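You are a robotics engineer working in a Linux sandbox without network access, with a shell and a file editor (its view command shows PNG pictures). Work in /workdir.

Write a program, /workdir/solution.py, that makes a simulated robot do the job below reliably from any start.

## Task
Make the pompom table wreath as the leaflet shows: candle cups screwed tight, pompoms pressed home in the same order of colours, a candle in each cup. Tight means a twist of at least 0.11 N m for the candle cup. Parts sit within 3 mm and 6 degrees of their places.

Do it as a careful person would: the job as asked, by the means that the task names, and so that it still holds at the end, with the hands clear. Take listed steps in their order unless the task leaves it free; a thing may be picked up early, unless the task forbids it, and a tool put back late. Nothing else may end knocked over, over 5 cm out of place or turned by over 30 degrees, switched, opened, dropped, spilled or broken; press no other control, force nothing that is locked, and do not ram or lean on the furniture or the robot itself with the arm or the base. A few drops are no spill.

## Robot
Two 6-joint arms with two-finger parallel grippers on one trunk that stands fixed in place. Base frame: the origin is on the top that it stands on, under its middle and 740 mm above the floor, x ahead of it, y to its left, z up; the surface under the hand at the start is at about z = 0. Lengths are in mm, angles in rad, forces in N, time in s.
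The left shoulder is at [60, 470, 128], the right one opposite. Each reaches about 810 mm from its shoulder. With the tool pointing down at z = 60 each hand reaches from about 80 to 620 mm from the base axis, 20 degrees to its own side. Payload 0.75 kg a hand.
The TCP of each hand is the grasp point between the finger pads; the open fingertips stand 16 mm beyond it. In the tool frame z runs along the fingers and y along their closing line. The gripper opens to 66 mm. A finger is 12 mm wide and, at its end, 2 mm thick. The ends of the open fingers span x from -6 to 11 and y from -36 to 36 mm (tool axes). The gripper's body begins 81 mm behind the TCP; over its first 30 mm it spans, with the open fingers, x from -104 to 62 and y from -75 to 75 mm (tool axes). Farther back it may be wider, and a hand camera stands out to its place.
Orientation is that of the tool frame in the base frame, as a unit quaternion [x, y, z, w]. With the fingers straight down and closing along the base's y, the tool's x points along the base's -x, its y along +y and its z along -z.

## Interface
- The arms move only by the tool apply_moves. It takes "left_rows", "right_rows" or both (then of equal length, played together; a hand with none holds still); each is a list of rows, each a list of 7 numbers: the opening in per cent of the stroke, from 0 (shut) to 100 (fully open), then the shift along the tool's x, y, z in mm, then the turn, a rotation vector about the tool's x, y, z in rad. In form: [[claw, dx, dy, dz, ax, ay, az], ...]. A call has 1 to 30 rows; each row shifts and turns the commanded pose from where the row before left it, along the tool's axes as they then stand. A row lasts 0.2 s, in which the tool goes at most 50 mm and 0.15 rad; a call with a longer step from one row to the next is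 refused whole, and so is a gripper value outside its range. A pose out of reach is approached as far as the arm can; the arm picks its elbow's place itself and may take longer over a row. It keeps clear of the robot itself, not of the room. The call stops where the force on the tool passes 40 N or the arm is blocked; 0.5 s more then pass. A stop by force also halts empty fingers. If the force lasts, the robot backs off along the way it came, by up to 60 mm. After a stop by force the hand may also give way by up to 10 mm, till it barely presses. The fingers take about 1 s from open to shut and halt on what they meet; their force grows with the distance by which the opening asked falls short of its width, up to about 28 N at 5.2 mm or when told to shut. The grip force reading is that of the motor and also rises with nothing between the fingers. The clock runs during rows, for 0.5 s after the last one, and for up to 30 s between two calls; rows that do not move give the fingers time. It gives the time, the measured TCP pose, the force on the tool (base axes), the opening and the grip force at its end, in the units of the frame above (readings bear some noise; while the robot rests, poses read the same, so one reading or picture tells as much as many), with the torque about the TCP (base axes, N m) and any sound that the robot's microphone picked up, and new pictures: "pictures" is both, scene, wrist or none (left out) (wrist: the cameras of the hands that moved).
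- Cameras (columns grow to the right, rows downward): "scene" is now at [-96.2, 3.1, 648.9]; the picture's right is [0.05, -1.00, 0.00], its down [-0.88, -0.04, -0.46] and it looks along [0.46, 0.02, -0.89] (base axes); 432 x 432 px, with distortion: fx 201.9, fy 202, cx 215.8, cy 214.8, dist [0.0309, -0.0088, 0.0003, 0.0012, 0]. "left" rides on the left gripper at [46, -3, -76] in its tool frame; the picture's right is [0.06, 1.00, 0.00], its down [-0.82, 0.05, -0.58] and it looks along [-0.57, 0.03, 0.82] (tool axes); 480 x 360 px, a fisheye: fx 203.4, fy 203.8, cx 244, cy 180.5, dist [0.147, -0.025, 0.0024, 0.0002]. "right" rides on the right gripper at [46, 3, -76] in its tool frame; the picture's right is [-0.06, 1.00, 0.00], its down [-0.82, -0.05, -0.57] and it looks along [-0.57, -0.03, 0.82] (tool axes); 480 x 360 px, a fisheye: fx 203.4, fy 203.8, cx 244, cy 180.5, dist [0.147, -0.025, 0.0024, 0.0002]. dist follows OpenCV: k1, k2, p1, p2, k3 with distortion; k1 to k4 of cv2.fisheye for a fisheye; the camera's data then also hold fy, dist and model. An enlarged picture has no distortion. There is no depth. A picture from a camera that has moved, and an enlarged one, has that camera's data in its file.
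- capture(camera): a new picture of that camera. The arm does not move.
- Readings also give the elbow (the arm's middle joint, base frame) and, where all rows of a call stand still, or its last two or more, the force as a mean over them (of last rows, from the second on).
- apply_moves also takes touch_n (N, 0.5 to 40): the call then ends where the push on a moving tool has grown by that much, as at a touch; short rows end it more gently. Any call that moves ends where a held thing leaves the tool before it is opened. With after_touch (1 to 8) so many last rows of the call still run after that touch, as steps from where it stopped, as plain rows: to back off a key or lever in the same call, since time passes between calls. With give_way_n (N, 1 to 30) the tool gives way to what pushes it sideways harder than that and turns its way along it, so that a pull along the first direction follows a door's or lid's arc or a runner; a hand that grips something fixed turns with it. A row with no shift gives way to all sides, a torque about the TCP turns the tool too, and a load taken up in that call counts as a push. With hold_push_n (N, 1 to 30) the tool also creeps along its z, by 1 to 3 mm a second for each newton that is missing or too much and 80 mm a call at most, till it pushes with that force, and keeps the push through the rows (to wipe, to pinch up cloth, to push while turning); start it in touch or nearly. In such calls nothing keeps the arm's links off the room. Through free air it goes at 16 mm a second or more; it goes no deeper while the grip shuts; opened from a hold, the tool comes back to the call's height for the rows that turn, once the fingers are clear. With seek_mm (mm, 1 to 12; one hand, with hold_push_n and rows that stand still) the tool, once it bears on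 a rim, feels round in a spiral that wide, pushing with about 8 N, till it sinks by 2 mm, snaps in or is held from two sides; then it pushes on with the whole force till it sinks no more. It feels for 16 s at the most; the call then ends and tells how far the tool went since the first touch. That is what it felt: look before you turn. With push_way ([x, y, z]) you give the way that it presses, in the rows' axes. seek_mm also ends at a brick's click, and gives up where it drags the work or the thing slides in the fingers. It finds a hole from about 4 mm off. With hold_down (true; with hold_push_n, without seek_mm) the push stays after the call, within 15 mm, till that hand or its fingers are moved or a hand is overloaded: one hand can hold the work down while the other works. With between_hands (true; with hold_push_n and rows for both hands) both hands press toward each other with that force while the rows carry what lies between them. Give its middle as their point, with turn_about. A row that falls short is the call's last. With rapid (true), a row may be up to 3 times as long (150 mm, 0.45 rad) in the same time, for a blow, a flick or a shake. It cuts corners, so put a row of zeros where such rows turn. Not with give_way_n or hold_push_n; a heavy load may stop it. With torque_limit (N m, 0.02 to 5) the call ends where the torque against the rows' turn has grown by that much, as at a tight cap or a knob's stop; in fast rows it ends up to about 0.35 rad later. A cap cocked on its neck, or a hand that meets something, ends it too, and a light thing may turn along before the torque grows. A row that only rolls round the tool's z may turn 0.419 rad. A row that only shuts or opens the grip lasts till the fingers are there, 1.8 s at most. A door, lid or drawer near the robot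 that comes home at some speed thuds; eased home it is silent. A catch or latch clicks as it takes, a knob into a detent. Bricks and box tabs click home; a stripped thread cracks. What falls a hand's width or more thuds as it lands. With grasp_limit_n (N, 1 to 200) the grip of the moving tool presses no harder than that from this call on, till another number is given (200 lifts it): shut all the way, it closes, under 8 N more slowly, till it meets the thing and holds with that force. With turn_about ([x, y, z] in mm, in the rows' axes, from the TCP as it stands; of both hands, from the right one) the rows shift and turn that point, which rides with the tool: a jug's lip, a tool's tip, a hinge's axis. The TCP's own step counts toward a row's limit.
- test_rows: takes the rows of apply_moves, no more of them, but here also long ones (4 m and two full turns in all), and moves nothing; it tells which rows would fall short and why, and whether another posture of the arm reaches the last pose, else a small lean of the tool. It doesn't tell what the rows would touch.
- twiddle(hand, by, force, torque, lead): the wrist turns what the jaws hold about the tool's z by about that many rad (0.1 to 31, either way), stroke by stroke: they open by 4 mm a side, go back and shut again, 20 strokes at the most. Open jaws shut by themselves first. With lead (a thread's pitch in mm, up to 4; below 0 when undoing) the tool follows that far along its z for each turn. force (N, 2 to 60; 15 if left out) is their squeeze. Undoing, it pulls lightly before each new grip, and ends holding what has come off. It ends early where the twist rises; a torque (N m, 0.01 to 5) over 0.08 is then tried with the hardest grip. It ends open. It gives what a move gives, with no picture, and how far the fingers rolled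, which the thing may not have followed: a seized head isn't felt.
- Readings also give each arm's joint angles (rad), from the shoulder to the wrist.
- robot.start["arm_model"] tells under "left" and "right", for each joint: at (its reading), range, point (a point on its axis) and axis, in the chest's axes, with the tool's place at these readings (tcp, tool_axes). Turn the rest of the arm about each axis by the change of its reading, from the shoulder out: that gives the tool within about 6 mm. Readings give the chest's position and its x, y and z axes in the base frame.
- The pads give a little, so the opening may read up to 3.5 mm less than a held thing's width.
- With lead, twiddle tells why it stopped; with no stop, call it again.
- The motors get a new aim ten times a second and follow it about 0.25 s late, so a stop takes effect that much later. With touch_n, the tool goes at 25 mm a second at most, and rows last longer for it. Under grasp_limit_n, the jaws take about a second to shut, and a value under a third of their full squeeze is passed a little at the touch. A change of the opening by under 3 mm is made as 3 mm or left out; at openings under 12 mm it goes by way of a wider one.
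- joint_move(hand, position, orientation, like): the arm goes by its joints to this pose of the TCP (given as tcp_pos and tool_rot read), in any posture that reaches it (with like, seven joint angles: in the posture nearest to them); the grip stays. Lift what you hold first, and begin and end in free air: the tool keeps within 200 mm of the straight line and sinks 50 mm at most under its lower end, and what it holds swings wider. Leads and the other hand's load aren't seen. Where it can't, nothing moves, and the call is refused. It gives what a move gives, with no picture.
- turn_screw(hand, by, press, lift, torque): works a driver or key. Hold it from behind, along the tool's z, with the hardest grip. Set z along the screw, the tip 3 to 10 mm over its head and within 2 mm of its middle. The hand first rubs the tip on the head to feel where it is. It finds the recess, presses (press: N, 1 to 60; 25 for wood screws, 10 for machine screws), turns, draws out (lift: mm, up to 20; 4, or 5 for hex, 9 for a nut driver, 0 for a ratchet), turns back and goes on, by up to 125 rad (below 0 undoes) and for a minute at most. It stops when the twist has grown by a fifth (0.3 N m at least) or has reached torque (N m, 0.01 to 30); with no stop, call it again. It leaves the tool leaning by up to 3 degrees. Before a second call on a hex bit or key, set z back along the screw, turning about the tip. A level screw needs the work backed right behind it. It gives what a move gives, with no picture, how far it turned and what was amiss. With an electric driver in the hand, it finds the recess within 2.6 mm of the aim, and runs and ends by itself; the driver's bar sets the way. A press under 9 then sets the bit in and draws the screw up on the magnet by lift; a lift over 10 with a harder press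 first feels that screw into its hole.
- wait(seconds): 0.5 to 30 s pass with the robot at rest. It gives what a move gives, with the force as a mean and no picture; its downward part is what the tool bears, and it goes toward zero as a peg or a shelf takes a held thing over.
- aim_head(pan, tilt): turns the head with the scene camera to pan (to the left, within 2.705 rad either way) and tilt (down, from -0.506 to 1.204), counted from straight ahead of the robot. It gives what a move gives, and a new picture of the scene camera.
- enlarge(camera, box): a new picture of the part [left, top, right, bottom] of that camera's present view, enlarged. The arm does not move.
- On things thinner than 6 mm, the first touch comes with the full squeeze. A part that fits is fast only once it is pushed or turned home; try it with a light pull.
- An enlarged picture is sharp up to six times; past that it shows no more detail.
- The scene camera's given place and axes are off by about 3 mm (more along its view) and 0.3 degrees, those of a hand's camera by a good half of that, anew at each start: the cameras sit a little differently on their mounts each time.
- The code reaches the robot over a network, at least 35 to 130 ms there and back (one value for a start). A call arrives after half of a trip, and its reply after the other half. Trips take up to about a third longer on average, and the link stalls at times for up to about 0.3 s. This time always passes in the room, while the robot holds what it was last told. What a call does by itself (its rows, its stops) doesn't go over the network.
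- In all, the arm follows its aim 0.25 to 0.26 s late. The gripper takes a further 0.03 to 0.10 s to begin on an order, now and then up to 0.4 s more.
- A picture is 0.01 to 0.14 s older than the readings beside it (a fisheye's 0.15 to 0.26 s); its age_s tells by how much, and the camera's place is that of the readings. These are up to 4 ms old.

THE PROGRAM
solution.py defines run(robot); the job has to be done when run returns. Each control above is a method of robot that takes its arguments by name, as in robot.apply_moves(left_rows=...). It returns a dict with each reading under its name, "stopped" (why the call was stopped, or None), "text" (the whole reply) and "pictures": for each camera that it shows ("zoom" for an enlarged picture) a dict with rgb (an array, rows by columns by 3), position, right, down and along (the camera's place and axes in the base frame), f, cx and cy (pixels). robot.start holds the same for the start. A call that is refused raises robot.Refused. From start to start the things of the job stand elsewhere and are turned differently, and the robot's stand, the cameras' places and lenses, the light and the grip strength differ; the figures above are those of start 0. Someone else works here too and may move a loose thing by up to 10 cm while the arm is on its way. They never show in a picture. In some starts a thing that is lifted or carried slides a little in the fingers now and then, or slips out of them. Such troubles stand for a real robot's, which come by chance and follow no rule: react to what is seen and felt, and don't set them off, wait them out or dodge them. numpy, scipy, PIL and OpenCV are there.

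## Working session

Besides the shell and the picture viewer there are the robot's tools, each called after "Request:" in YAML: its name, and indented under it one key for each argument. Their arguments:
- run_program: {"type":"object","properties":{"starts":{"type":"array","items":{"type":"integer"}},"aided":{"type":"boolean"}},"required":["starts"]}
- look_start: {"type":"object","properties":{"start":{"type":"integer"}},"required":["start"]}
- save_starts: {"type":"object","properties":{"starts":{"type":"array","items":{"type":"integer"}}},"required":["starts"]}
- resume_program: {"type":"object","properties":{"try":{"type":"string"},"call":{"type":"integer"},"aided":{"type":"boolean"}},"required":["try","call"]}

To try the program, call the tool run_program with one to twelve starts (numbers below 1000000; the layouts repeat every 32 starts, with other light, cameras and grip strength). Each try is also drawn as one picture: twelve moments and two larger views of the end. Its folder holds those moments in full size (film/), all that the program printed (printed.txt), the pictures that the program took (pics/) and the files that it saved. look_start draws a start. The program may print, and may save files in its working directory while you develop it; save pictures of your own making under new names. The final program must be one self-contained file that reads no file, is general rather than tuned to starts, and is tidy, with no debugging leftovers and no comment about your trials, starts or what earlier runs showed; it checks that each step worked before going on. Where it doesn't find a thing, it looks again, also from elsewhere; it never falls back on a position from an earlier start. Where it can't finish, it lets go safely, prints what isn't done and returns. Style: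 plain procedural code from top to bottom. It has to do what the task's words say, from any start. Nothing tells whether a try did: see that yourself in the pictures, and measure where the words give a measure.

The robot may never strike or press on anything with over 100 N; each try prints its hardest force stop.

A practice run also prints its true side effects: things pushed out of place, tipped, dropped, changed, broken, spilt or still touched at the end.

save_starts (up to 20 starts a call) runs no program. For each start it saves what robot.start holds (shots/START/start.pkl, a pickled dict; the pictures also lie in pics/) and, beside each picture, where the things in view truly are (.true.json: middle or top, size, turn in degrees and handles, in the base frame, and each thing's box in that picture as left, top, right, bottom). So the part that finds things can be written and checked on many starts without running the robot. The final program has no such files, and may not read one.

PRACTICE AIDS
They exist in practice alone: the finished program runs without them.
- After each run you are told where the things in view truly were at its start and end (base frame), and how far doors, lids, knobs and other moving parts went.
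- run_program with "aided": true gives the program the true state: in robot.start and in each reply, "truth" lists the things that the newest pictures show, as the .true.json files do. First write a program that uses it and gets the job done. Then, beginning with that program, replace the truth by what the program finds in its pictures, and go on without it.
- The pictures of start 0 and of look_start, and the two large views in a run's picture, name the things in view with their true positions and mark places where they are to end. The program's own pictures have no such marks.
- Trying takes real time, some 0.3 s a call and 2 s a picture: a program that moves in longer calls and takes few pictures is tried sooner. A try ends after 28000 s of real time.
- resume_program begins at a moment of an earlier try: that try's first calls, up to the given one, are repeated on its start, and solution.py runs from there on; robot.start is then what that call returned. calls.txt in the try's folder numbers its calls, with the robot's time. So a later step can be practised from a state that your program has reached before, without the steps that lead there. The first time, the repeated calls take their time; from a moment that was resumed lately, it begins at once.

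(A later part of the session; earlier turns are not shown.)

```bash
cd /workdir; df -h . | tail -1; mkdir -p dev; cat > dev/logwrap.py <<'EOF'

import pickle as _pk, time as _tm, traceback as _tb
class _Log:
    def __init__(s, robot):
        s.r = robot; s.start = robot.start; s.Refused = robot.Refused; s.n = 0
        s.f = open('log.pkl', 'wb'); s.t0 = _tm.time(); s._put('start', {}, robot.start)
    def _put(s, name, kw, r):
        d = {k: v for k, v in r.items() if k != 'pictures'}
        d['pictures'] = {c: {a: b for a, b in p.items() if a != 'rgb'} for c, p in r.get('pictures', {}).items()}
        _pk.dump((s.n, name, kw, d, _tm.time() - s.t0), s.f); s.f.flush()
    def __getattr__(s, name):
        def call(**kw):
            try:
                r = getattr(s.r, name)(**kw)
            except s.Refused as e:
                s.n += 1; s._put(name, kw, {'refused': str(e)}); raise
            s.n += 1; s._put(name, kw, r)
            return r
        return call
_txt = None
def dbg(*a):
    global _txt
    if _txt is None: _txt = open('dbg.txt', 'w')
    import numpy as _np
    a = [_np.round(x, 2).tolist() if isinstance(x, _np.ndarray) else round(float(x), 3) if isinstance(x, (float, _np.floating)) else x for x in a]
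    print(f'[{_L.n}]', *a, file=_txt, flush=True)
_run = run
def run(robot):
    global _L
    _L = _Log(robot)
    try:
        _run(_L)
    except Exception:
        dbg(_tb.format_exc()); print(_tb.format_exc()[-600:])
    dbg('real time', _tm.time() - _L.t0)
EOF
cat > dev/util.py <<'EOF'
import pickle, glob, json, numpy as np, cv2
from PIL import Image
def lastrun(k=1): return sorted(glob.glob('/workdir/runs/*/'))[-k]
def rundir(n): return glob.glob(f'/workdir/runs/{n:03d}_*/')[0]
def loadlog(d):
    out=[]; f=open(d+'log.pkl','rb')
    while True:
        try: out.append(pickle.load(f))
        except EOFError: return out
def pic(d,n,c):
    p=json.load(open(f'{d}pics/{n:03d}_{c}.json'))
    p={k:(np.array(v) if isinstance(v,list) else v) for k,v in p.items()}
    p['rgb']=np.array(Image.open(f'{d}pics/{n:03d}_{c}.png').convert('RGB'))
    return p
def montage(ims,cols,path='/workdir/v/m.png',size=None,labels=None):
    ims=[np.asarray(i) for i in ims]
    ims=[np.dstack([i]*3) if i.ndim==2 else i for i in ims]
    if size: ims=[cv2.resize(i,size,interpolation=cv2.INTER_AREA if i.shape[1]>size[0] else cv2.INTER_CUBIC) for i in ims]
    h=max(i.shape[0] for i in ims); w=max(i.shape[1] for i in ims)
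    W=np.zeros((h*((len(ims)+cols-1)//cols),w*cols,3),np.uint8)
    for k,i in enumerate(ims):
        i=np.ascontiguousarray(i).astype(np.uint8).copy()
        if labels: cv2.putText(i,str(labels[k]),(3,14),0,0.5,(255,255,0),1)
        W[(k//cols)*h:(k//cols)*h+i.shape[0],(k%cols)*w:(k%cols)*w+i.shape[1]]=i
    Image.fromarray(W).save(path)
EOF
cat > dev/e2.py <<'EOF'
import numpy as np
from scipy.spatial.transform import Rotation as Ro
DOWN=Ro.from_quat([0,1,0,0])
def run(robot):
    rng=np.random.default_rng(1)
    r=robot.joint_move(hand='right',position=[300,-500,250],orientation=[0,1,0,0])
    r=robot.joint_move(hand='left',position=[300,500,250],orientation=[0,1,0,0])
    robot.enlarge(camera='scene',box=[150,100,290,240])
    robot.capture(camera='scene')
    for h,s in (('left',1),('right',-1)):
        r=robot.joint_move(hand=h,position=[300,s*250,260],orientation=[0,1,0,0])
        for i in range(14):
            yaw=rng.uniform(-2.4,1.2)*s if i else 0
            tilt=rng.uniform(0,0.7) if i%3==2 else rng.uniform(-.1,.15)
            R=Ro.from_rotvec([0,0,yaw])*DOWN*Ro.from_rotvec([0,-tilt,0])
            if i%3==2: 
                yaw=rng.uniform(-1.3,0.2)*s; R=Ro.from_rotvec([0,0,yaw])*DOWN*Ro.from_rotvec([0,-tilt,0])
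            p=np.array([rng.uniform(280,400),20+s*rng.uniform(20,130),rng.uniform(130,200)])
            try:
                r=robot.joint_move(hand=h,position=p.tolist(),orientation=R.as_quat().tolist())
            except robot.Refused as e:
                dbg('refused',e); continue
            r=robot.apply_moves(**{h+'_rows':[[100,0,0,0,0,0,0]]*2},pictures='wrist')
            dbg(h,p,yaw,tilt,np.array(r[h+'_tcp_pos'])-p,np.degrees((Ro.from_quat(r[h+'_tool_rot'])*R.inv()).as_rotvec()),r[h+'_joint angles'])
        r=robot.joint_move(hand=h,position=[300,s*250,260],orientation=[0,1,0,0])
        r=robot.joint_move(hand=h,position=[300,s*500,250],orientation=[0,1,0,0])
EOF
cat dev/e2.py dev/logwrap.py > solution.py
```

```text
/dev/vda        252G  1.4G   80G   2% /
```

Request:
run_program:
  starts: [0,1,6]

```text
start 0: the program ran to its end; ended at 84 s after 66 calls; force stops 0; side effects: none; picture: runs/005_start0/film.png
truly, at the start (base frame, mm): battery candle middle [294.0, 385.0, 72.0], turned -90.0 degrees; battery candle middle [394.0, 385.0, 72.0], turned -90.0 degrees; battery candle middle [294.0, -345.0, 72.0], turned -90.0 degrees; battery candle middle [394.0, -345.0, 72.0], turned -90.0 degrees; candle cup middle [373.0, 494.0, 16.0], turned -5.0 degrees; candle cup middle [504.0, 225.0, 25.0], turned -90.0 degrees; candle cup middle [506.0, -170.0, 25.0], turned 99.0 degrees; candle cup middle [529.0, -314.0, 25.0], turned 125.0 degrees; wreath pompom middle [511.0, 353.0, 30.0], turned 43.0 degrees; wreath pompom middle [339.0, -399.0, 30.0], turned 43.0 degrees; wreath pompom middle [269.0, 225.0, 42.0], turned -90.0 degrees; wreath pompom middle [344.0, -185.0, 42.0], turned -90.0 degrees; wreath pompom middle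 [419.0, 225.0, 42.0], turned -90.0 degrees; wreath pompom middle [466.0, -306.0, 30.0], turned -132.0 degrees; wreath pompom middle [479.0, 426.0, 30.0], turned -120.0 degrees; wreath pompom middle [269.0, -185.0, 42.0], turned -90.0 degrees
truly, at the end (base frame, mm): battery candle middle [294.0, 385.0, 72.0], turned -90.0 degrees; battery candle middle [394.0, 385.0, 72.0], turned -90.0 degrees; battery candle middle [294.0, -345.0, 72.0], turned -90.0 degrees; battery candle middle [394.0, -345.0, 72.0], turned -90.0 degrees; candle cup middle [373.0, 494.0, 16.0], turned -5.0 degrees; candle cup middle [504.0, 225.0, 25.0], turned -90.0 degrees; candle cup middle [506.0, -170.0, 25.0], turned 99.0 degrees; candle cup middle [529.0, -314.0, 25.0], turned 125.0 degrees; wreath pompom middle [511.0, 353.0, 30.0], turned 43.0 degrees; wreath pompom middle [339.0, -399.0, 30.0], turned 43.0 degrees; wreath pompom middle [269.0, 225.0, 42.0], turned -90.0 degrees; wreath pompom middle [344.0, -185.0, 42.0], turned -90.0 degrees; wreath pompom middle [419.0, 225.0, 42.0], turned -90.0 degrees; wreath pompom middle [466.0, -306.0, 30.0], turned -132.0 degrees; wreath pompom middle [479.0, 426.0, 30.0], turned -120.0 degrees; wreath pompom middle [269.0, -185.0, 42.0], turned -90.0 degrees

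start 1: the program ran to its end; ended at 86 s after 66 calls; force stops 0; side effects: none; picture: runs/005_start1/film.png
truly, at the start (base frame, mm): battery candle middle [294.0, 385.0, 72.0], turned -90.0 degrees; battery candle middle [394.0, 385.0, 72.0], turned -90.0 degrees; battery candle middle [294.0, -345.0, 72.0], turned -90.0 degrees; battery candle middle [394.0, -345.0, 72.0], turned -90.0 degrees; candle cup middle [488.0, 429.0, 25.0], turned 118.0 degrees; candle cup middle [504.0, 225.0, 25.0], turned -90.0 degrees; candle cup middle [499.0, -163.0, 25.0], turned 173.0 degrees; candle cup middle [541.0, -254.0, 25.0], turned 81.0 degrees; wreath pompom middle [208.0, 360.0, 31.0], turned -79.0 degrees; wreath pompom middle [129.0, -243.0, 18.0], turned -57.0 degrees; wreath pompom middle [233.0, 210.0, 30.0], turned -60.0 degrees; wreath pompom middle [344.0, -185.0, 42.0], turned -90.0 degrees; wreath pompom middle [419.0, 225.0, 42.0], turned -90.0 degrees; wreath pompom middle [481.0, -343.0, 31.0], turned -138.0 degrees; wreath pompom middle [482.0, 307.0, 31.0], turned 178.0 degrees; wreath pompom middle [120.0, -145.0, 18.0], turned 63.0 degrees
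truly, at the end (base frame, mm): battery candle middle [294.0, 385.0, 72.0], turned -90.0 degrees; battery candle middle [394.0, 385.0, 72.0], turned -90.0 degrees; battery candle middle [294.0, -345.0, 72.0], turned -90.0 degrees; battery candle middle [394.0, -345.0, 72.0], turned -90.0 degrees; candle cup middle [488.0, 429.0, 25.0], turned 118.0 degrees; candle cup middle [504.0, 225.0, 25.0], turned -90.0 degrees; candle cup middle [499.0, -163.0, 25.0], turned 173.0 degrees; candle cup middle [541.0, -254.0, 25.0], turned 81.0 degrees; wreath pompom middle [208.0, 360.0, 31.0], turned -79.0 degrees; wreath pompom middle [129.0, -243.0, 18.0], turned -57.0 degrees; wreath pompom middle [233.0, 210.0, 30.0], turned -60.0 degrees; wreath pompom middle [344.0, -185.0, 42.0], turned -90.0 degrees; wreath pompom middle [419.0, 225.0, 42.0], turned -90.0 degrees; wreath pompom middle [481.0, -343.0, 31.0], turned -138.0 degrees; wreath pompom middle [482.0, 307.0, 31.0], turned 178.0 degrees; wreath pompom middle [120.0, -145.0, 18.0], turned 63.0 degrees

start 6: the program ran to its end; ended at 86 s after 66 calls; force stops 0; side effects: none; picture: runs/005_start6/film.png
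truly, at the start (base frame, mm): battery candle middle [294.0, 385.0, 72.0], turned -90.0 degrees; battery candle middle [394.0, 385.0, 72.0], turned -90.0 degrees; battery candle middle [294.0, -345.0, 72.0], turned -90.0 degrees; battery candle middle [394.0, -345.0, 72.0], turned -90.0 degrees; candle cup middle [464.0, 396.0, 25.0], turned -105.0 degrees; candle cup middle [504.0, 225.0, 25.0], turned -90.0 degrees; candle cup middle [504.0, -185.0, 25.0], turned -90.0 degrees; candle cup middle [537.0, -289.0, 25.0], turned 152.0 degrees; wreath pompom middle [356.0, 332.0, 39.0], turned -34.0 degrees; wreath pompom middle [398.0, -407.0, 30.0], turned 66.0 degrees; wreath pompom middle [222.0, 210.0, 30.0], turned -73.0 degrees; wreath pompom middle [344.0, -185.0, 42.0], turned -90.0 degrees; wreath pompom middle [419.0, 225.0, 42.0], turned -90.0 degrees; wreath pompom middle [482.0, -353.0, 30.0], turned -11.0 degrees; wreath pompom middle [239.0, 380.0, 30.0], turned -18.0 degrees; wreath pompom middle [269.0, -185.0, 42.0], turned -90.0 degrees
truly, at the end (base frame, mm): battery candle middle [294.0, 385.0, 72.0], turned -90.0 degrees; battery candle middle [394.0, 385.0, 72.0], turned -90.0 degrees; battery candle middle [294.0, -345.0, 72.0], turned -90.0 degrees; battery candle middle [394.0, -345.0, 72.0], turned -90.0 degrees; candle cup middle [464.0, 396.0, 25.0], turned -105.0 degrees; candle cup middle [504.0, 225.0, 25.0], turned -90.0 degrees; candle cup middle [504.0, -185.0, 25.0], turned -90.0 degrees; candle cup middle [537.0, -289.0, 25.0], turned 152.0 degrees; wreath pompom middle [356.0, 332.0, 39.0], turned -34.0 degrees; wreath pompom middle [398.0, -407.0, 30.0], turned 66.0 degrees; wreath pompom middle [222.0, 210.0, 30.0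], turned -73.0 degrees; wreath pompom middle [344.0, -185.0, 42.0], turned -90.0 degrees; wreath pompom middle [419.0, 225.0, 42.0], turned -90.0 degrees; wreath pompom middle [482.0, -353.0, 30.0], turned -11.0 degrees; wreath pompom middle [239.0, 380.0, 30.0], turned -18.0 degrees; wreath pompom middle [269.0, -185.0, 42.0], turned -90.0 degrees
```

```bash
cd /workdir; ls runs; d=$(ls -d runs/*/ | tail -1); cat $d/dbg.txt | cut -c1-220; tail -qn1 runs/*/dbg.txt
```

```text
003_start0
004_start0
005_start0
005_start1
005_start6
[7] left [394.06, 55.86, 196.41] 0 0.028 [0.74, 2.74, -10.51] [1.37, 1.14, 0.02] [0.895, 0.714, 0.0, 0.621, -0.021, 1.82, 0.89]
[9] left [379.32, 85.01, 168.47] -1.277 0.006 [-1.42, -1.91, -17.67] [1.85, 1.39, -0.14] [0.883, 0.552, 0.0, 1.026, 0.0, 1.6, -0.396]
[11] left [319.57, 126.73, 151.22] -0.493 0.527 [1.33, 1.97, -11.42] [1.54, 0.82, 0.28] [1.042, 0.026, 0.0, 1.925, -0.379, 0.798, 0.761]
[13] left [328.37, 62.38, 148.36] -0.767 -0.066 [-3.57, 1.82, -9.66] [1.45, 0.68, -0.14] [0.988, 0.532, 0.0, 1.101, 0.012, 1.6, 0.218]
[15] left [338.22, 147.88, 197.32] 0.301 -0.03 [-0.42, -1.98, -12.32] [1.26, 1.03, -0.49] [0.85, 0.264, 0.0, 1.367, 0.026, 1.553, 1.141]
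[17] left [299.28, 146.69, 166.12] -0.885 0.379 [0.82, 1.11, -9.42] [1.15, 0.97, 0.83] [0.942, -0.045, 0.0, 1.908, -0.031, 0.93, 0.086]
[19] left [373.2, 107.43, 194.21] -1.983 0.056 [-3.0, 1.07, -9.21] [1.39, 0.86, 0.06] [0.843, 0.421, 0.0, 1.126, 0.045, 1.597, -1.138]
[21] left [335.12, 46.86, 174.89] -2.257 0.032 [-4.22, 1.44, -10.09] [1.16, 0.74, 0.15] [0.988, 0.536, 0.0, 1.005, 0.03, 1.616, -1.267]
[23] left [380.79, 96.04, 165.76] -0.91 0.415 [-1.69, -0.64, -15.46] [1.61, 1.25, -0.69] [0.855, 0.23, 0.0, 1.578, 0.03, 0.955, -0.08]
[25] left [378.36, 115.16, 185.1] 0.311 -0.063 [-3.36, 0.74, -9.2] [1.21, 0.98, -0.48] [0.82, 0.454, 0.0, 1.107, 0.054, 1.637, 1.124]
[27] left [302.96, 48.97, 189.87] -1.71 0.101 [2.74, 0.53, -15.97] [1.62, 1.14, 0.61] [1.016, 0.428, 0.0, 1.155, 0.065, 1.517, -0.686]
[29] left [312.89, 40.78, 175.2] -0.592 0.614 [1.61, 1.22, -15.5] [1.84, 0.68, 0.03] [1.159, 0.19, 0.0, 1.669, -0.435, 0.833, 0.784]
[31] left [313.83, 63.67, 174.75] 0.192 0.109 [-3.53, 0.73, -9.45] [1.31, 0.84, -0.57] [1.059, 0.412, 0.0, 1.208, -0.101, 1.513, 1.244]
[33] left [298.06, 93.04, 192.63] 0.498 0.141 [1.44, -0.74, -13.13] [1.36, 1.08, -0.21] [1.066, 0.326, 0.0, 1.299, -0.134, 1.545, 1.564]
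[38] right [350.74, -2.69, 177.14] 0 0.006 [1.26, -1.01, -7.44] [-0.69, 0.67, 0.11] [1.012, 0.869, 0.0, 0.384, -0.002, 1.901, 1.009]
[40] right [386.26, -72.64, 147.19] -0.909 0.107 [-2.06, 1.24, -18.99] [-1.64, 1.57, 0.66] [0.925, 0.639, 0.0, 0.955, -0.098, 1.614, 1.82]
[42] right [287.53, -90.8, 141.52] 0.053 0.148 [0.97, -1.2, -13.22] [-1.6, 0.99, -0.4] [1.084, 0.286, 0.0, 1.529, -0.131, 1.286, 1.068]
[44] right [362.96, -19.64, 157.74] 1.049 -0.021 [-2.46, -0.86, -10.54] [-1.4, 0.64, 0.03] [0.983, 0.787, 0.0, 0.62, -0.005, 1.784, -0.068]
[46] right [330.54, -11.65, 174.32] 2.379 -0.034 [2.26, -0.75, -20.72] [-2.02, 1.29, -0.55] [1.044, 0.735, 0.0, 0.693, -0.031, 1.761, -1.333]
[48] right [331.75, -95.41, 174.25] 0.319 0.508 [1.65, -1.79, -13.55] [-1.69, 0.91, -0.02] [1.084, 0.15, 0.0, 1.684, -0.412, 1.0, 0.93]
[50] right [345.24, -21.59, 199.73] -0.517 -0.015 [-2.64, 0.49, -10.13] [-1.28, 0.45, 0.45] [1.005, 0.74, 0.0, 0.559, 0.01, 1.868, 1.517]
[52] right [288.78, -28.36, 183.42] 1.524 -0.036 [2.32, -0.44, -17.52] [-1.9, 1.04, -0.36] [1.094, 0.574, 0.0, 0.939, -0.016, 1.698, -0.426]
[54] right [330.51, -73.15, 161.92] 0.736 0.09 [-1.41, 0.55, -16.02] [-1.77, 1.28, 0.54] [0.983, 0.401, 0.0, 1.29, -0.019, 1.401, 0.239]
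[56] right [367.18, -40.15, 161.39] 0.289 0.11 [-3.58, -1.05, -10.09] [-1.19, 0.91, 0.46] [0.981, 0.578, 0.0, 0.983, -0.068, 1.524, 0.684]
[58] right [304.39, -31.22, 151.99] 1.076 -0.073 [-0.09, -1.98, -8.99] [-1.0, 0.44, -0.37] [1.063, 0.602, 0.0, 0.967, -0.002, 1.667, -0.009]
[60] right [372.96, -87.02, 183.15] -0.158 0.404 [-2.06, 1.92, -17.65] [-1.92, 1.2, 0.54] [1.038, 0.389, 0.0, 1.29, -0.379, 1.358, 1.239]
[62] right [362.76, -55.04, 135.4] 0.251 0.129 [-3.56, -2.16, -9.5] [-1.17, 0.91, 0.06] [0.977, 0.506, 0.0, 1.189, -0.087, 1.375, 0.737]
[64] right [295.92, -55.67, 184.96] 0.642 -0.047 [0.58, -2.13, -18.86] [-2.53, 1.19, -0.44] [1.044, 0.489, 0.0, 1.08, 0.016, 1.663, 0.41]
[66] real time 204.763
[66] real time 196.503
[66] real time 199.706
[66] real time 204.763
```

```bash
cd /workdir; cat > /tmp/a.py <<'EOF'
import sys; sys.path.insert(0,'/workdir/dev')
from util import *
d='runs/005_start1/'
montage([pic(d,n,'left')['rgb'] for n in (7,9,11,13,21,29)]+[pic(d,n,'right')['rgb'] for n in (38,42,48)],3)
EOF
python3 /tmp/a.py
```

```text
Traceback (most recent call last):
  File "/tmp/a.py", line 4, in <module>
    montage([pic(d,n,'left')['rgb'] for n in (7,9,11,13,21,29)]+[pic(d,n,'right')['rgb'] for n in (38,42,48)],3)
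             ~~~^^^^^^^^^^^^
  File "/workdir/dev/util.py", line 11, in pic
    p=json.load(open(f'{d}pics/{n:03d}_{c}.json'))
                ~~~~^^^^^^^^^^^^^^^^^^^^^^^^^^^^^
FileNotFoundError: [Errno 2] No such file or directory: 'runs/005_start1/pics/009_left.json'
```

View /workdir/v/m.png

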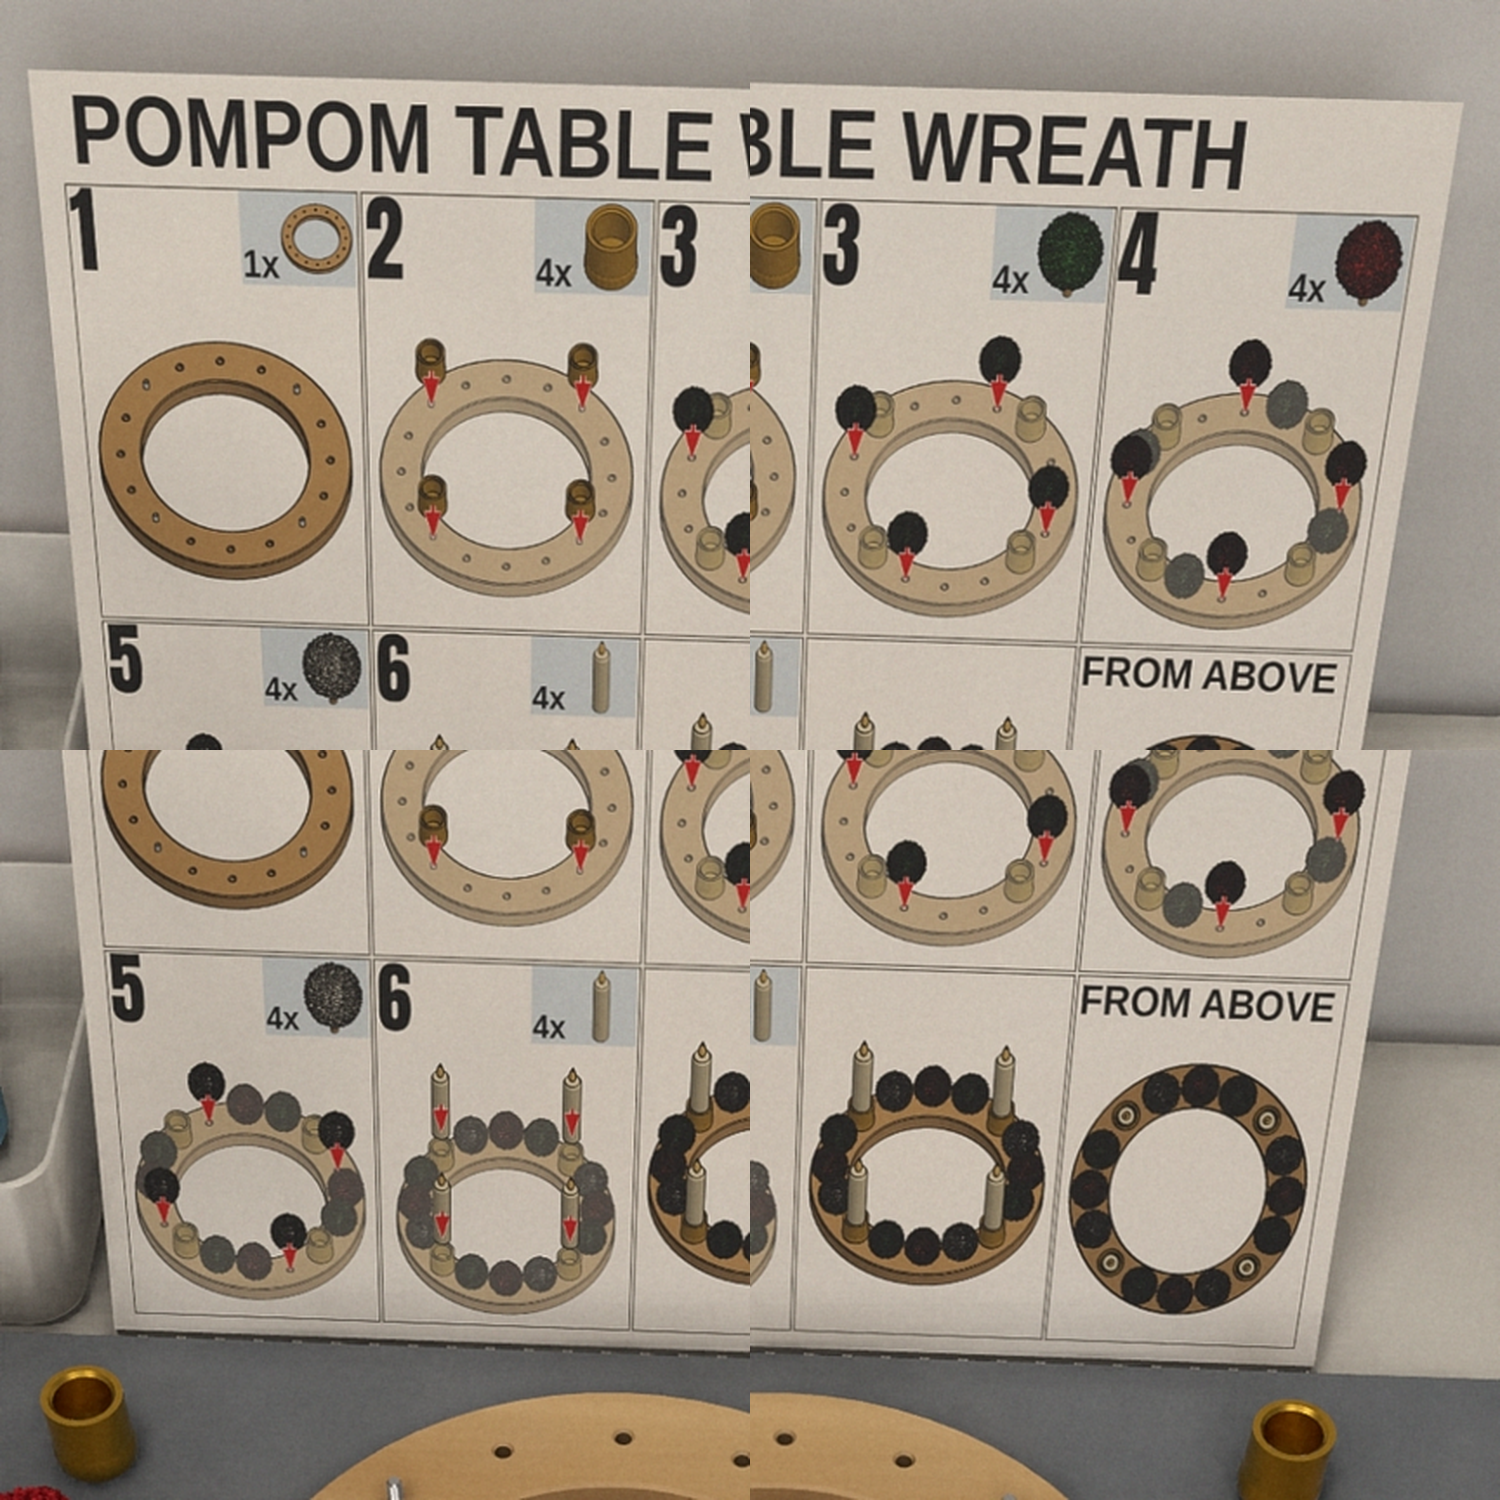

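```bash
cd /workdir; ls runs/005_start1/pics | grep png | tr '\n' ' '; head -12 runs/005_start1/calls.txt; grep -c refused runs/005_start1/dbg.txt
```

```text
000_left.png 000_right.png 000_scene.png 003_zoom.png 004_scene.png 007_left.png 010_left.png 012_left.png 015_left.png 017_left.png 019_left.png 022_left.png 024_left.png 027_left.png 029_left.png 032_left.png 034_left.png 037_left.png 039_left.png 045_right.png 048_right.png 050_right.png 053_right.png 055_right.png 058_right.png 060_right.png 063_right.png 065_right.png 067_right.png 070_right.png 072_right.png 075_right.png 077_right.png 1 1.1 s joint_move
2 2.2 s joint_move
3 2.3 s enlarge
4 2.4 s capture
5 4.1 s joint_move
6 6.0 s joint_move
7 7.1 s apply_moves
8 8.8 s joint_move
9 9.8 s apply_moves
10 11.6 s joint_move
11 12.6 s apply_moves
12 14.3 s joint_move
0
```

```bash
cd /workdir; cat >> dev/util.py <<'EOF'
class Run:
    def __init__(s,d):
        if not d.startswith('/'): d='/workdir/runs/'+d
        d=d.rstrip('/')+'/'; s.d=d; s.log=loadlog(d)
        pre=sorted({int(f.split('/')[-1].split('_')[0]) for f in glob.glob(d+'pics/*.png')})
        withp=[e[0] for e in s.log if e[3].get('pictures')]
        s.pre=dict(zip(withp,pre)); s.by={e[0]:e for e in s.log}
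        if len(withp)!=len(pre): print('picture count differs',len(withp),len(pre))
    def pic(s,n,c=None):
        ps=s.by[n][3]['pictures']; c=c or list(ps)[0]
        p=dict(ps[c]); p['rgb']=np.array(Image.open(glob.glob(f'{s.d}pics/{s.pre[n]:03d}_{c}.png')[0]).convert('RGB')); return p
    def pics(s,cam=None): return [(n,c) for n in s.pre for c in s.by[n][3]['pictures'] if cam is None or c==cam]
EOF
cat > /tmp/a.py <<'EOF'
import sys; sys.path.insert(0,'/workdir/dev')
from util import *
R=Run('005_start1')
montage([R.pic(n)['rgb'] for n in (7,9,11,13,21,29,38,42,48)],3)
EOF
python3 /tmp/a.py
```

```text
(no output)
```

View /workdir/v/m.png

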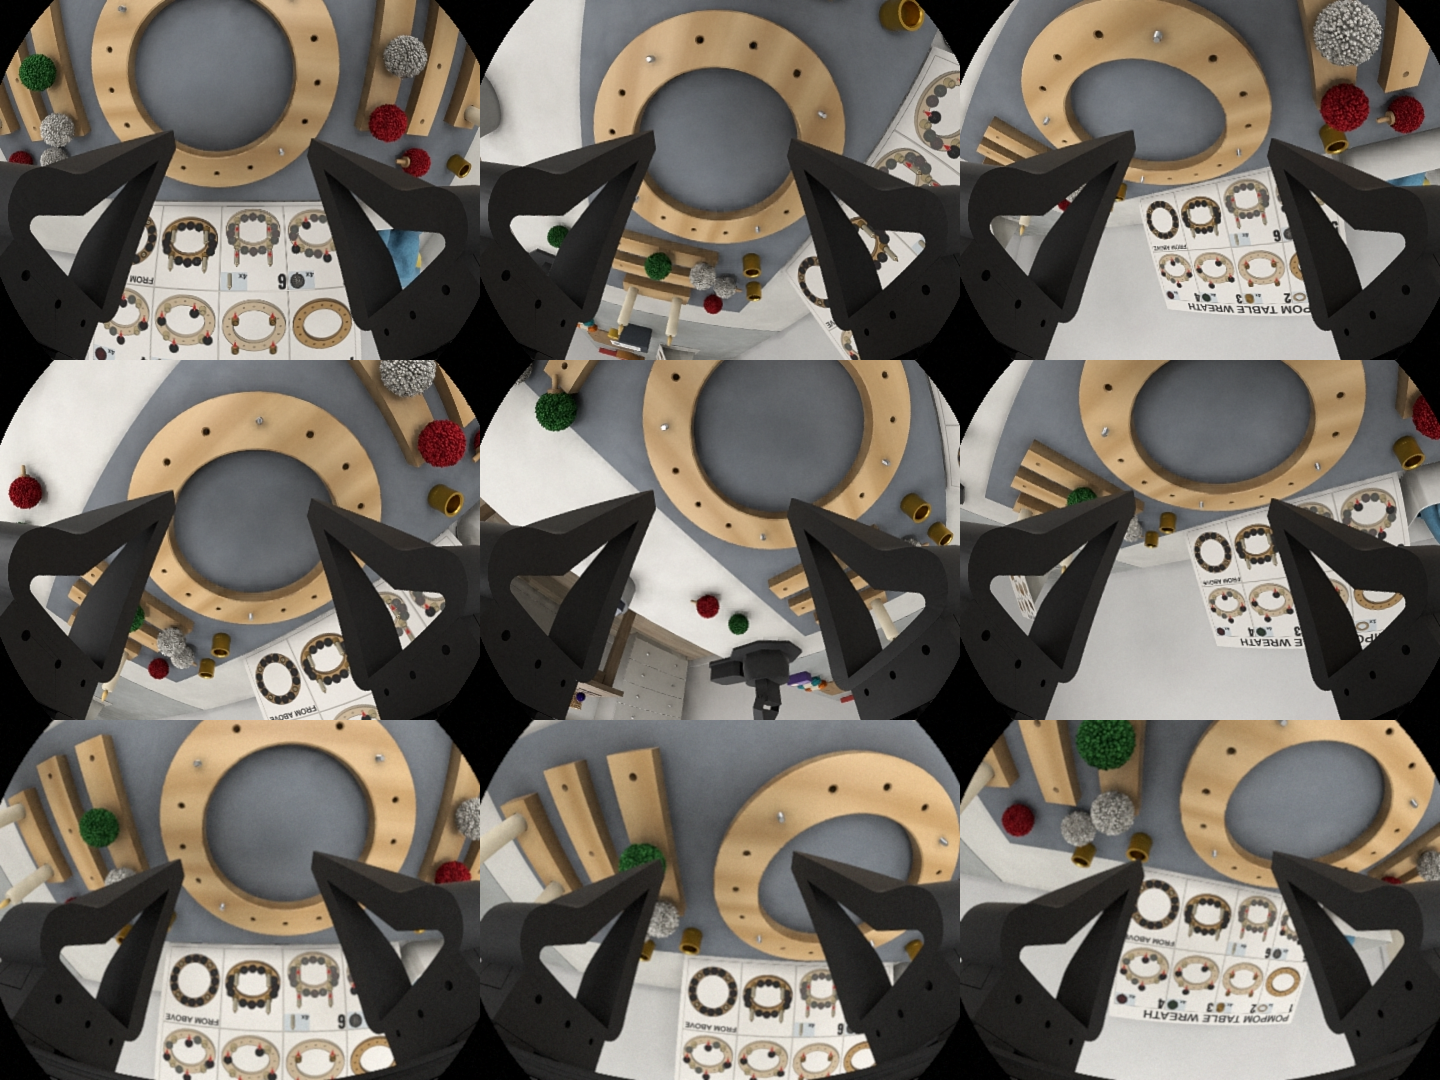

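```bash
cd /workdir; cat > dev/cam0.py <<'EOF'
import numpy as np, cv2
from scipy.spatial.transform import Rotation as Ro
def campose(p):
    R=np.array([p['right'],p['down'],p['along']],float).T
    u,_,vt=np.linalg.svd(R); return u@vt, np.array(p['position'],float)
def proj(p,X,pose=None):
    R,t=pose or campose(p); c=(np.asarray(X,float)-t)@R
    m=p.get('model'); fy=p.get('fy',p['f'])
    if m=='fisheye':
        r=np.hypot(c[...,0],c[...,1])+1e-12; th=np.arctan2(r,c[...,2]); k=p['dist']; t2=th*th
        s=th*(1+t2*(k[0]+t2*(k[1]+t2*(k[2]+t2*k[3]))))/r; x,y=c[...,0]*s,c[...,1]*s
    else:
        x,y=c[...,0]/c[...,2],c[...,1]/c[...,2]
        if m=='radial':
            k=p['dist']; r2=x*x+y*y; s=1+r2*(k[0]+r2*(k[1]+r2*k[4]))
            x,y=x*s+2*k[2]*x*y+k[3]*(r2+2*x*x), y*s+k[2]*(r2+2*y*y)+2*k[3]*x*y
    return np.stack([p['f']*x+p['cx'],fy*y+p['cy']],-1)
def rays(p,uv,pose=None):
    R,t=pose or campose(p); uv=np.asarray(uv,float); m=p.get('model'); fy=p.get('fy',p['f'])
    x=(uv[...,0]-p['cx'])/p['f']; y=(uv[...,1]-p['cy'])/fy
    if m=='fisheye':
        k=p['dist']; r=np.hypot(x,y)+1e-12; th=r.copy()
        for _ in range(12):
            t2=th*th; th=r/(1+t2*(k[0]+t2*(k[1]+t2*(k[2]+t2*k[3]))))
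        d=np.stack([x/r*np.sin(th),y/r*np.sin(th),np.cos(th)],-1)
    else:
        if m=='radial':
            k=p['dist']; x0,y0=x,y
            for _ in range(10):
                r2=x*x+y*y; s=1+r2*(k[0]+r2*(k[1]+r2*k[4]))
                x,y=(x0-2*k[2]*x*y-k[3]*(r2+2*x*x))/s,(y0-k[2]*(r2+2*y*y)-2*k[3]*x*y)/s
        d=np.stack([x,y,np.ones_like(x)],-1); d/=np.linalg.norm(d,axis=-1,keepdims=True)
    return d@R.T
def onplane(p,uv,z,pose=None):
    R,t=pose or campose(p); d=rays(p,uv,(R,t)); return t+d*((z-t[2])/d[...,2])[...,None]
def topview(p,x0,x1,y0,y1,z,res,pose=None):
    xs=np.arange(x1,x0,-res); ys=np.arange(y1,y0,-res)
    X=np.stack(np.broadcast_arrays(xs[:,None],ys[None,:],np.array(float(z))),-1)
    uv=proj(p,X,pose).astype(np.float32)
    return cv2.remap(p['rgb'],uv[...,0],uv[...,1],cv2.INTER_CUBIC)
def holes(p):
    im=cv2.GaussianBlur(p['rgb'].astype(np.float32),(0,0),0.7); r=im[...,0]
    k=cv2.getStructuringElement(cv2.MORPH_ELLIPSE,(17,17))
    bg=cv2.morphologyEx(r,cv2.MORPH_CLOSE,k); dark=(bg-r)/(bg+1)
    wood=(im[...,0]>im[...,2]*1.25)&(im[...,1]>im[...,0]*0.62)&(r>80)
    n,lab,st,ce=cv2.connectedComponentsWithStats((dark>0.25).astype(np.uint8))
    out=[]
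    for i in range(1,n):
        x,y,w,h,a=st[i]
        if a<4 or max(w,h)>16 or x<4 or y<4 or x+w>r.shape[1]-4 or y+h>r.shape[0]-4: continue
        sl=(slice(y-4,y+h+4),slice(x-4,x+w+4)); m=(lab[sl]==i).astype(np.uint8)
        m1=cv2.dilate(m,np.ones((3,3))); rim=(cv2.dilate(m1,np.ones((3,3)))>0)&(m1==0)
        if wood[sl][rim].mean()<0.95: continue
        b=np.median(r[sl][rim]); wt=np.clip((b-r[sl])/b-0.08,0,0.3)*m1
        yy,xx=np.mgrid[sl]; out.append([(wt*xx).sum()/wt.sum(),(wt*yy).sum()/wt.sum(),a])
    return np.array(out).reshape(-1,3)
EOF
cat > /tmp/a.py <<'EOF'
import sys; sys.path.insert(0,'/workdir/dev')
from util import *; from cam0 import *
np.set_printoptions(precision=1,suppress=True,linewidth=200)
for s in (0,1,6):
    R=Run(f'005_start{s}'); p=R.pic(3); H=holes(p); P=onplane(p,H[:,:2],31)[:,:2]
    P=P[np.linalg.norm(P-[364,20],axis=1)<140]
    A=np.c_[2*P,np.ones(len(P))]; c=np.linalg.lstsq(A,(P**2).sum(1),rcond=None)[0]; d=P-c[:2]
    a=np.degrees(np.arctan2(d[:,1],d[:,0])); o=np.argsort(a)
    print(c[:2],np.linalg.norm(d,axis=1)[o],a[o])
EOF
python3 /tmp/a.py
```

```text
[385.8  23.2] [118.5 118.7 118.6 118.6 118.7 118.3 118.5 118.8 118.6 118.5 118.3] [-179.8 -157.4 -112.4  -90.   -67.6  -22.4   22.7   67.6   90.1  112.5  157.7]
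[386.4  21.8] [119.3 119.4 119.3 119.3 118.9 119.3 119.4 119.3 119.1 119. ] [-179.9 -157.4 -112.5  -90.   -67.4  -22.5   67.5   90.   112.6  157.6]
[384.2  19.4] [117.6 117.4 117.2 117.2 117.6 117.6 117.5 117.3 117.2 117.3 117.5 117.6] [-157.6 -112.6  -90.1  -67.5  -22.4    0.1   22.4   67.4   90.   112.7  157.5  180. ]
```

```bash
cd /workdir; cat > dev/ba.py <<'EOF'
import sys; sys.path.insert(0,'/workdir/dev')
from util import *; from cam0 import *
from scipy.optimize import least_squares
np.set_printoptions(precision=2,suppress=True,linewidth=200)
ang=np.radians([a*22.5 for a in range(16) if a%4!=2])
def model(g):
    cx,cy,Rr,zr,zk=g
    return np.r_[np.c_[cx+Rr*np.cos(ang),cy+Rr*np.sin(ang),np.full(12,zr)],[[x,y,zk] for x in (269,344,419) for y in (225,300,-185,-260)]]
def mv(pose,x): return Ro.from_rotvec(x[:3]/100).as_matrix()@pose[0],pose[1]+x[3:]
g0=np.array([384,20,118,31,29.])
rng=np.random.default_rng(0)
def match(p):
    H=holes(p)[:,:2]; M=model(g0); p0=campose(p); best=None
    for it in range(30):
        x=np.r_[rng.normal(0,3,3),rng.normal(0,5,3)]*(it>0)
        for gate in (14,8,4,2):
            uv=proj(p,M,mv(p0,x)); D=np.linalg.norm(H[:,None]-uv[None],axis=2); j=D.argmin(1); ok=D.min(1)<gate
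            if ok.sum()<4: break
            x=least_squares(lambda x:np.r_[(proj(p,M[j[ok]],mv(p0,x))-H[ok]).ravel(),x[:3]/8,x[3:]/20],x).x
        sc=ok.sum()-0.15*(np.sum((x[:3]/4)**2)+np.sum((x[3:]/12)**2))
        if best is None or sc>best[0]: best=(sc,x,H[ok],j[ok])
        if it>4 and len(best[2])>=len(H)-1: break
    return best[1:]
if __name__=='__main__':
  out={}
  for s in (0,1,6):
    R=Run(f'005_start{s}'); V=[]
    for n,c in R.pics():
        if n>5 and c in('left','right'):
            p=R.pic(n,c); x,H,j=match(p)
            if len(H)>=6: V.append((n,c,p,x,H,j))
    def res(v):
        M=model(v[:5]); o=[]
        for k,(n,c,p,x,H,j) in enumerate(V):
            x=v[5+6*k:11+6*k]; o+=[(proj(p,M[j],mv(campose(p),x))-H).ravel(),x[3:]/300]
        return np.concatenate(o)
    r=least_squares(res,np.r_[g0,np.concatenate([v[3] for v in V])],loss='soft_l1',f_scale=0.4)
    print(s,r.x[:5],'rms',np.sqrt(np.mean(r.fun**2)))
    out[s]=[]
    for k,(n,c,p,x,H,j) in enumerate(V):
        x=r.x[5+6*k:11+6*k]; e=R.by[n][3]; tcp=np.array(e[c+'_tcp_pos']); Rr,tr=campose(p); Rt,tt=mv((Rr,tr),x)
        d=Rt@Rr.T@(tcp-tr)+tt-tcp
        if s==1: print(n,c,len(H),'rot',np.degrees(x[:3]/100),'dtcp',d,np.array(e[c+'_joint angles']))
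        out[s].append((n,c,Rr,tr,Rt,tt,e))
  pickle.dump(out,open('/workdir/dev/ba.pkl','wb'))
EOF
time python3 dev/ba.py
```

```text
0 [384.25  19.49 118.11  31.11  27.91] rms 0.11838418370634897
1 [384.09  19.82 118.    30.32  27.16] rms 0.1127429276741054
7 left 12 rot [-1.15  0.83 -3.87] dtcp [ 2.23  2.53 -0.32] [ 0.9   0.71  0.    0.63 -0.02  1.8   0.89]
9 left 9 rot [-1.37  0.87 -3.5 ] dtcp [ 1.4  -1.02 -0.81] [ 0.88  0.55  0.    1.03  0.    1.59 -0.39]
11 left 9 rot [ 0.57 -0.05 -2.82] dtcp [ 2.4   1.34 -0.49] [ 1.04  0.03  0.    1.92 -0.37  0.8   0.75]
13 left 11 rot [-1.43  1.16 -3.52] dtcp [ 1.94  0.17 -0.84] [0.99 0.53 0.   1.1  0.01 1.6  0.22]
15 left 12 rot [-1.36  0.81 -3.52] dtcp [ 1.06  2.19 -0.83] [0.85 0.27 0.   1.37 0.03 1.56 1.14]
17 left 7 rot [-0.32 -0.39 -2.92] dtcp [ 1.86 -0.73 -0.26] [ 0.94 -0.04  0.    1.91 -0.03  0.93  0.08]
19 left 12 rot [-1.32  0.66 -3.56] dtcp [-0.39 -2.36 -0.27] [ 0.84  0.42  0.    1.13  0.04  1.59 -1.14]
21 left 9 rot [-1.37  1.14 -3.65] dtcp [-0.65 -1.89 -0.04] [ 0.99  0.54  0.    0.99  0.03  1.63 -1.27]
23 left 9 rot [-0.17 -0.57 -2.97] dtcp [ 2.1  -0.81  0.65] [ 0.85  0.23  0.    1.57  0.03  0.96 -0.08]
25 left 10 rot [-1.45  0.62 -3.58] dtcp [ 1.18  2.33 -0.48] [0.82 0.45 0.   1.11 0.06 1.63 1.12]
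27 left 8 rot [-1.46  0.72 -3.56] dtcp [ 0.51 -1.71 -0.16] [ 1.02  0.43  0.    1.16  0.06  1.51 -0.68]
29 left 8 rot [ 0.98 -0.41 -2.53] dtcp [2.06 0.44 0.17] [ 1.16  0.19  0.    1.67 -0.43  0.83  0.78]
31 left 14 rot [-0.64  1.05 -3.57] dtcp [ 1.36  2.42 -0.52] [ 1.06  0.41  0.    1.22 -0.1   1.51  1.25]
33 left 11 rot [-0.57  1.36 -3.56] dtcp [ 0.51  3.36 -0.36] [ 1.07  0.33  0.    1.3  -0.14  1.55  1.57]
38 right 12 rot [-4.43 -1.52 -1.62] dtcp [ 4.42 -7.72 -0.94] [ 1.01  0.86  0.    0.41 -0.    1.89  1.01]
40 right 8 rot [-4.53 -1.3  -0.44] dtcp [ 6.02 -5.58  1.67] [ 0.93  0.64  0.    0.96 -0.1   1.61  1.83]
42 right 11 rot [-4.29 -2.2   0.35] dtcp [ 9.58 -6.72  1.59] [ 1.08  0.29  0.    1.53 -0.13  1.28  1.07]
44 right 10 rot [-4.4  -1.7  -0.91] dtcp [ 7.09 -5.52  0.36] [ 0.98  0.78  0.    0.63 -0.    1.78 -0.07]
46 right 11 rot [-4.1  -1.88 -0.95] dtcp [ 7.37 -4.24  0.81] [ 1.05  0.74  0.    0.69 -0.04  1.77 -1.33]
48 right 10 rot [-3.6  -2.28 -0.1 ] dtcp [ 9.26 -4.51  1.66] [ 1.09  0.15  0.    1.68 -0.41  1.    0.94]
50 right 9 rot [-4.62 -1.81 -1.39] dtcp [ 4.52 -6.02 -0.3 ] [1.   0.74 0.   0.56 0.02 1.87 1.51]
52 right 10 rot [-4.38 -2.11 -0.46] dtcp [ 9.64 -5.12  1.77] [ 1.1   0.58  0.    0.94 -0.01  1.7  -0.42]
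54 right 10 rot [-4.51 -1.81  0.17] dtcp [ 8.16 -6.25  0.25] [ 0.98  0.4   0.    1.29 -0.02  1.4   0.24]
56 right 10 rot [-4.46 -1.73 -0.44] dtcp [ 6.96 -6.    0.69] [ 0.98  0.57  0.    0.99 -0.07  1.51  0.68]
58 right 8 rot [-4.4  -2.22 -0.26] dtcp [ 9.02 -5.83  1.68] [ 1.06  0.61  0.    0.96 -0.    1.67 -0.01]
60 right 7 rot [-3.93 -2.19 -0.74] dtcp [ 7.78 -4.77  3.99] [ 1.04  0.39  0.    1.29 -0.38  1.36  1.24]
62 right 9 rot [-4.48 -1.76 -0.01] dtcp [ 7.5  -6.11  1.15] [ 0.98  0.51  0.    1.19 -0.09  1.38  0.74]
64 right 13 rot [-4.49 -2.02 -0.2 ] dtcp [ 9.14 -6.48  0.91] [1.04 0.49 0.   1.08 0.02 1.66 0.41]
6 [384.11  19.75 118.01  28.69  25.47] rms 0.12662956179918808/workdir/dev/cam0.py:55: RuntimeWarning: invalid value encountered in scalar divide
  yy,xx=np.mgrid[sl]; out.append([(wt*xx).sum()/wt.sum(),(wt*yy).sum()/wt.sum(),a])

real	0m59.190s
user	1m0.773s
sys	0m0.424s
```

```bash
cd /workdir
cat > dev/kin0.py <<'EOF'
import numpy as np
from scipy.spatial.transform import Rotation as Ro
def rot(ax,a):
    c,s=np.cos(a),np.sin(a)
    return np.array([[1,0,0],[0,c,-s],[0,s,c]]) if ax==0 else np.array([[c,0,s],[0,1,0],[-s,0,c]]) if ax==1 else np.array([[c,-s,0],[s,c,0],[0,0,1]])
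L1=305.94; L2=300.0; L3=199.8
def fk(h,q,full=False):
    s=1 if h=='left' else -1
    p=np.array([60.,470.*s,128.]); R=rot(2,-s*q[0]); ax=[np.array([0,0,-s*1.]),R[:,1]]; pt=[p,p]
    R=R@rot(1,q[1]); p=p+R@[0,0,L1]; ax.append(R[:,1]); pt.append(p)
    R=R@rot(1,q[2]); p=p+R@[0,0,L2]; ax.append(-s*R[:,2]); pt.append(p)
    R=R@rot(2,-s*q[3]); ax.append(R[:,1]); pt.append(p)
    R=R@rot(1,q[4]); ax.append(-s*R[:,2]); pt.append(p)
    R=R@rot(2,-s*q[5]+(0)); p=p+R@[0,0,L3]
    return (R,p,np.array(ax),np.array(pt)) if full else (R,p)
def q6(e,h): q=e[h+'_joint angles']; return np.array(q[:2]+q[3:])
EOF
cat > /tmp/a.py <<'EOF'
import sys; sys.path.insert(0,'/workdir/dev')
from util import *; from kin0 import *
np.set_printoptions(precision=2,suppress=True,linewidth=200)
D=pickle.load(open('/workdir/dev/ba.pkl','rb'))
for n,c,Rr,tr,Rt,tt,e in D[1][::3]:
    R,p=fk(c,q6(e,c)); Rq=Ro.from_quat(e[c+'_tool_rot']).as_matrix()
    print(c,p-e[c+'_tcp_pos'],np.degrees(Ro.from_matrix(R.T@Rq).as_rotvec()),'cam in tool',Rq.T@(tr-e[c+'_tcp_pos']),np.degrees(Ro.from_matrix(Rq.T@Rr).as_rotvec()))
EOF
python3 /tmp/a.py
```

```text
left [-25.63  32.63  43.49] [ 0.04 -0.04  0.02] cam in tool [ 45.98  -2.98 -76.6 ] [-27.94 -26.5   83.57]
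left [-26.72  40.59  35.14] [-0.04 -0.1  -0.14] cam in tool [ 46.14  -2.81 -76.7 ] [-27.95 -26.64  83.54]
left [-34.74  39.01  29.02] [-0.1  -0.03 -0.06] cam in tool [ 46.43  -2.38 -76.25] [-28.31 -26.58  83.63]
left [-34.83  37.5   30.35] [ 0.09 -0.02 -0.01] cam in tool [ 46.22  -2.88 -76.25] [-27.98 -26.52  83.53]
left [-25.18  45.91  28.31] [ 0.13 -0.03  0.01] cam in tool [ 46.16  -3.01 -76.49] [-27.99 -26.48  83.55]
right [-26.53 -35.12  40.86] [ 0.03 -0.05 -0.04] cam in tool [ 45.96   2.15 -76.17] [-26.82 -28.76  90.11]
right [-20.04 -34.27  43.79] [ 0.01 -0.08  0.16] cam in tool [ 46.41   3.48 -75.94] [-26.85 -28.3   90.1 ]
right [-21.73 -41.4   37.08] [-0.01  0.03  0.06] cam in tool [ 47.12   3.5  -75.77] [-26.8  -28.53  90.16]
right [-22.29 -39.85  38.59] [ 0.05 -0.03  0.01] cam in tool [ 47.46   2.93 -75.59] [-26.78 -28.47  90.2 ]
right [-24.55 -43.38  32.7 ] [-0.06 -0.06 -0.06] cam in tool [ 46.98   2.27 -76.  ] [-26.69 -28.55  90.14]
```

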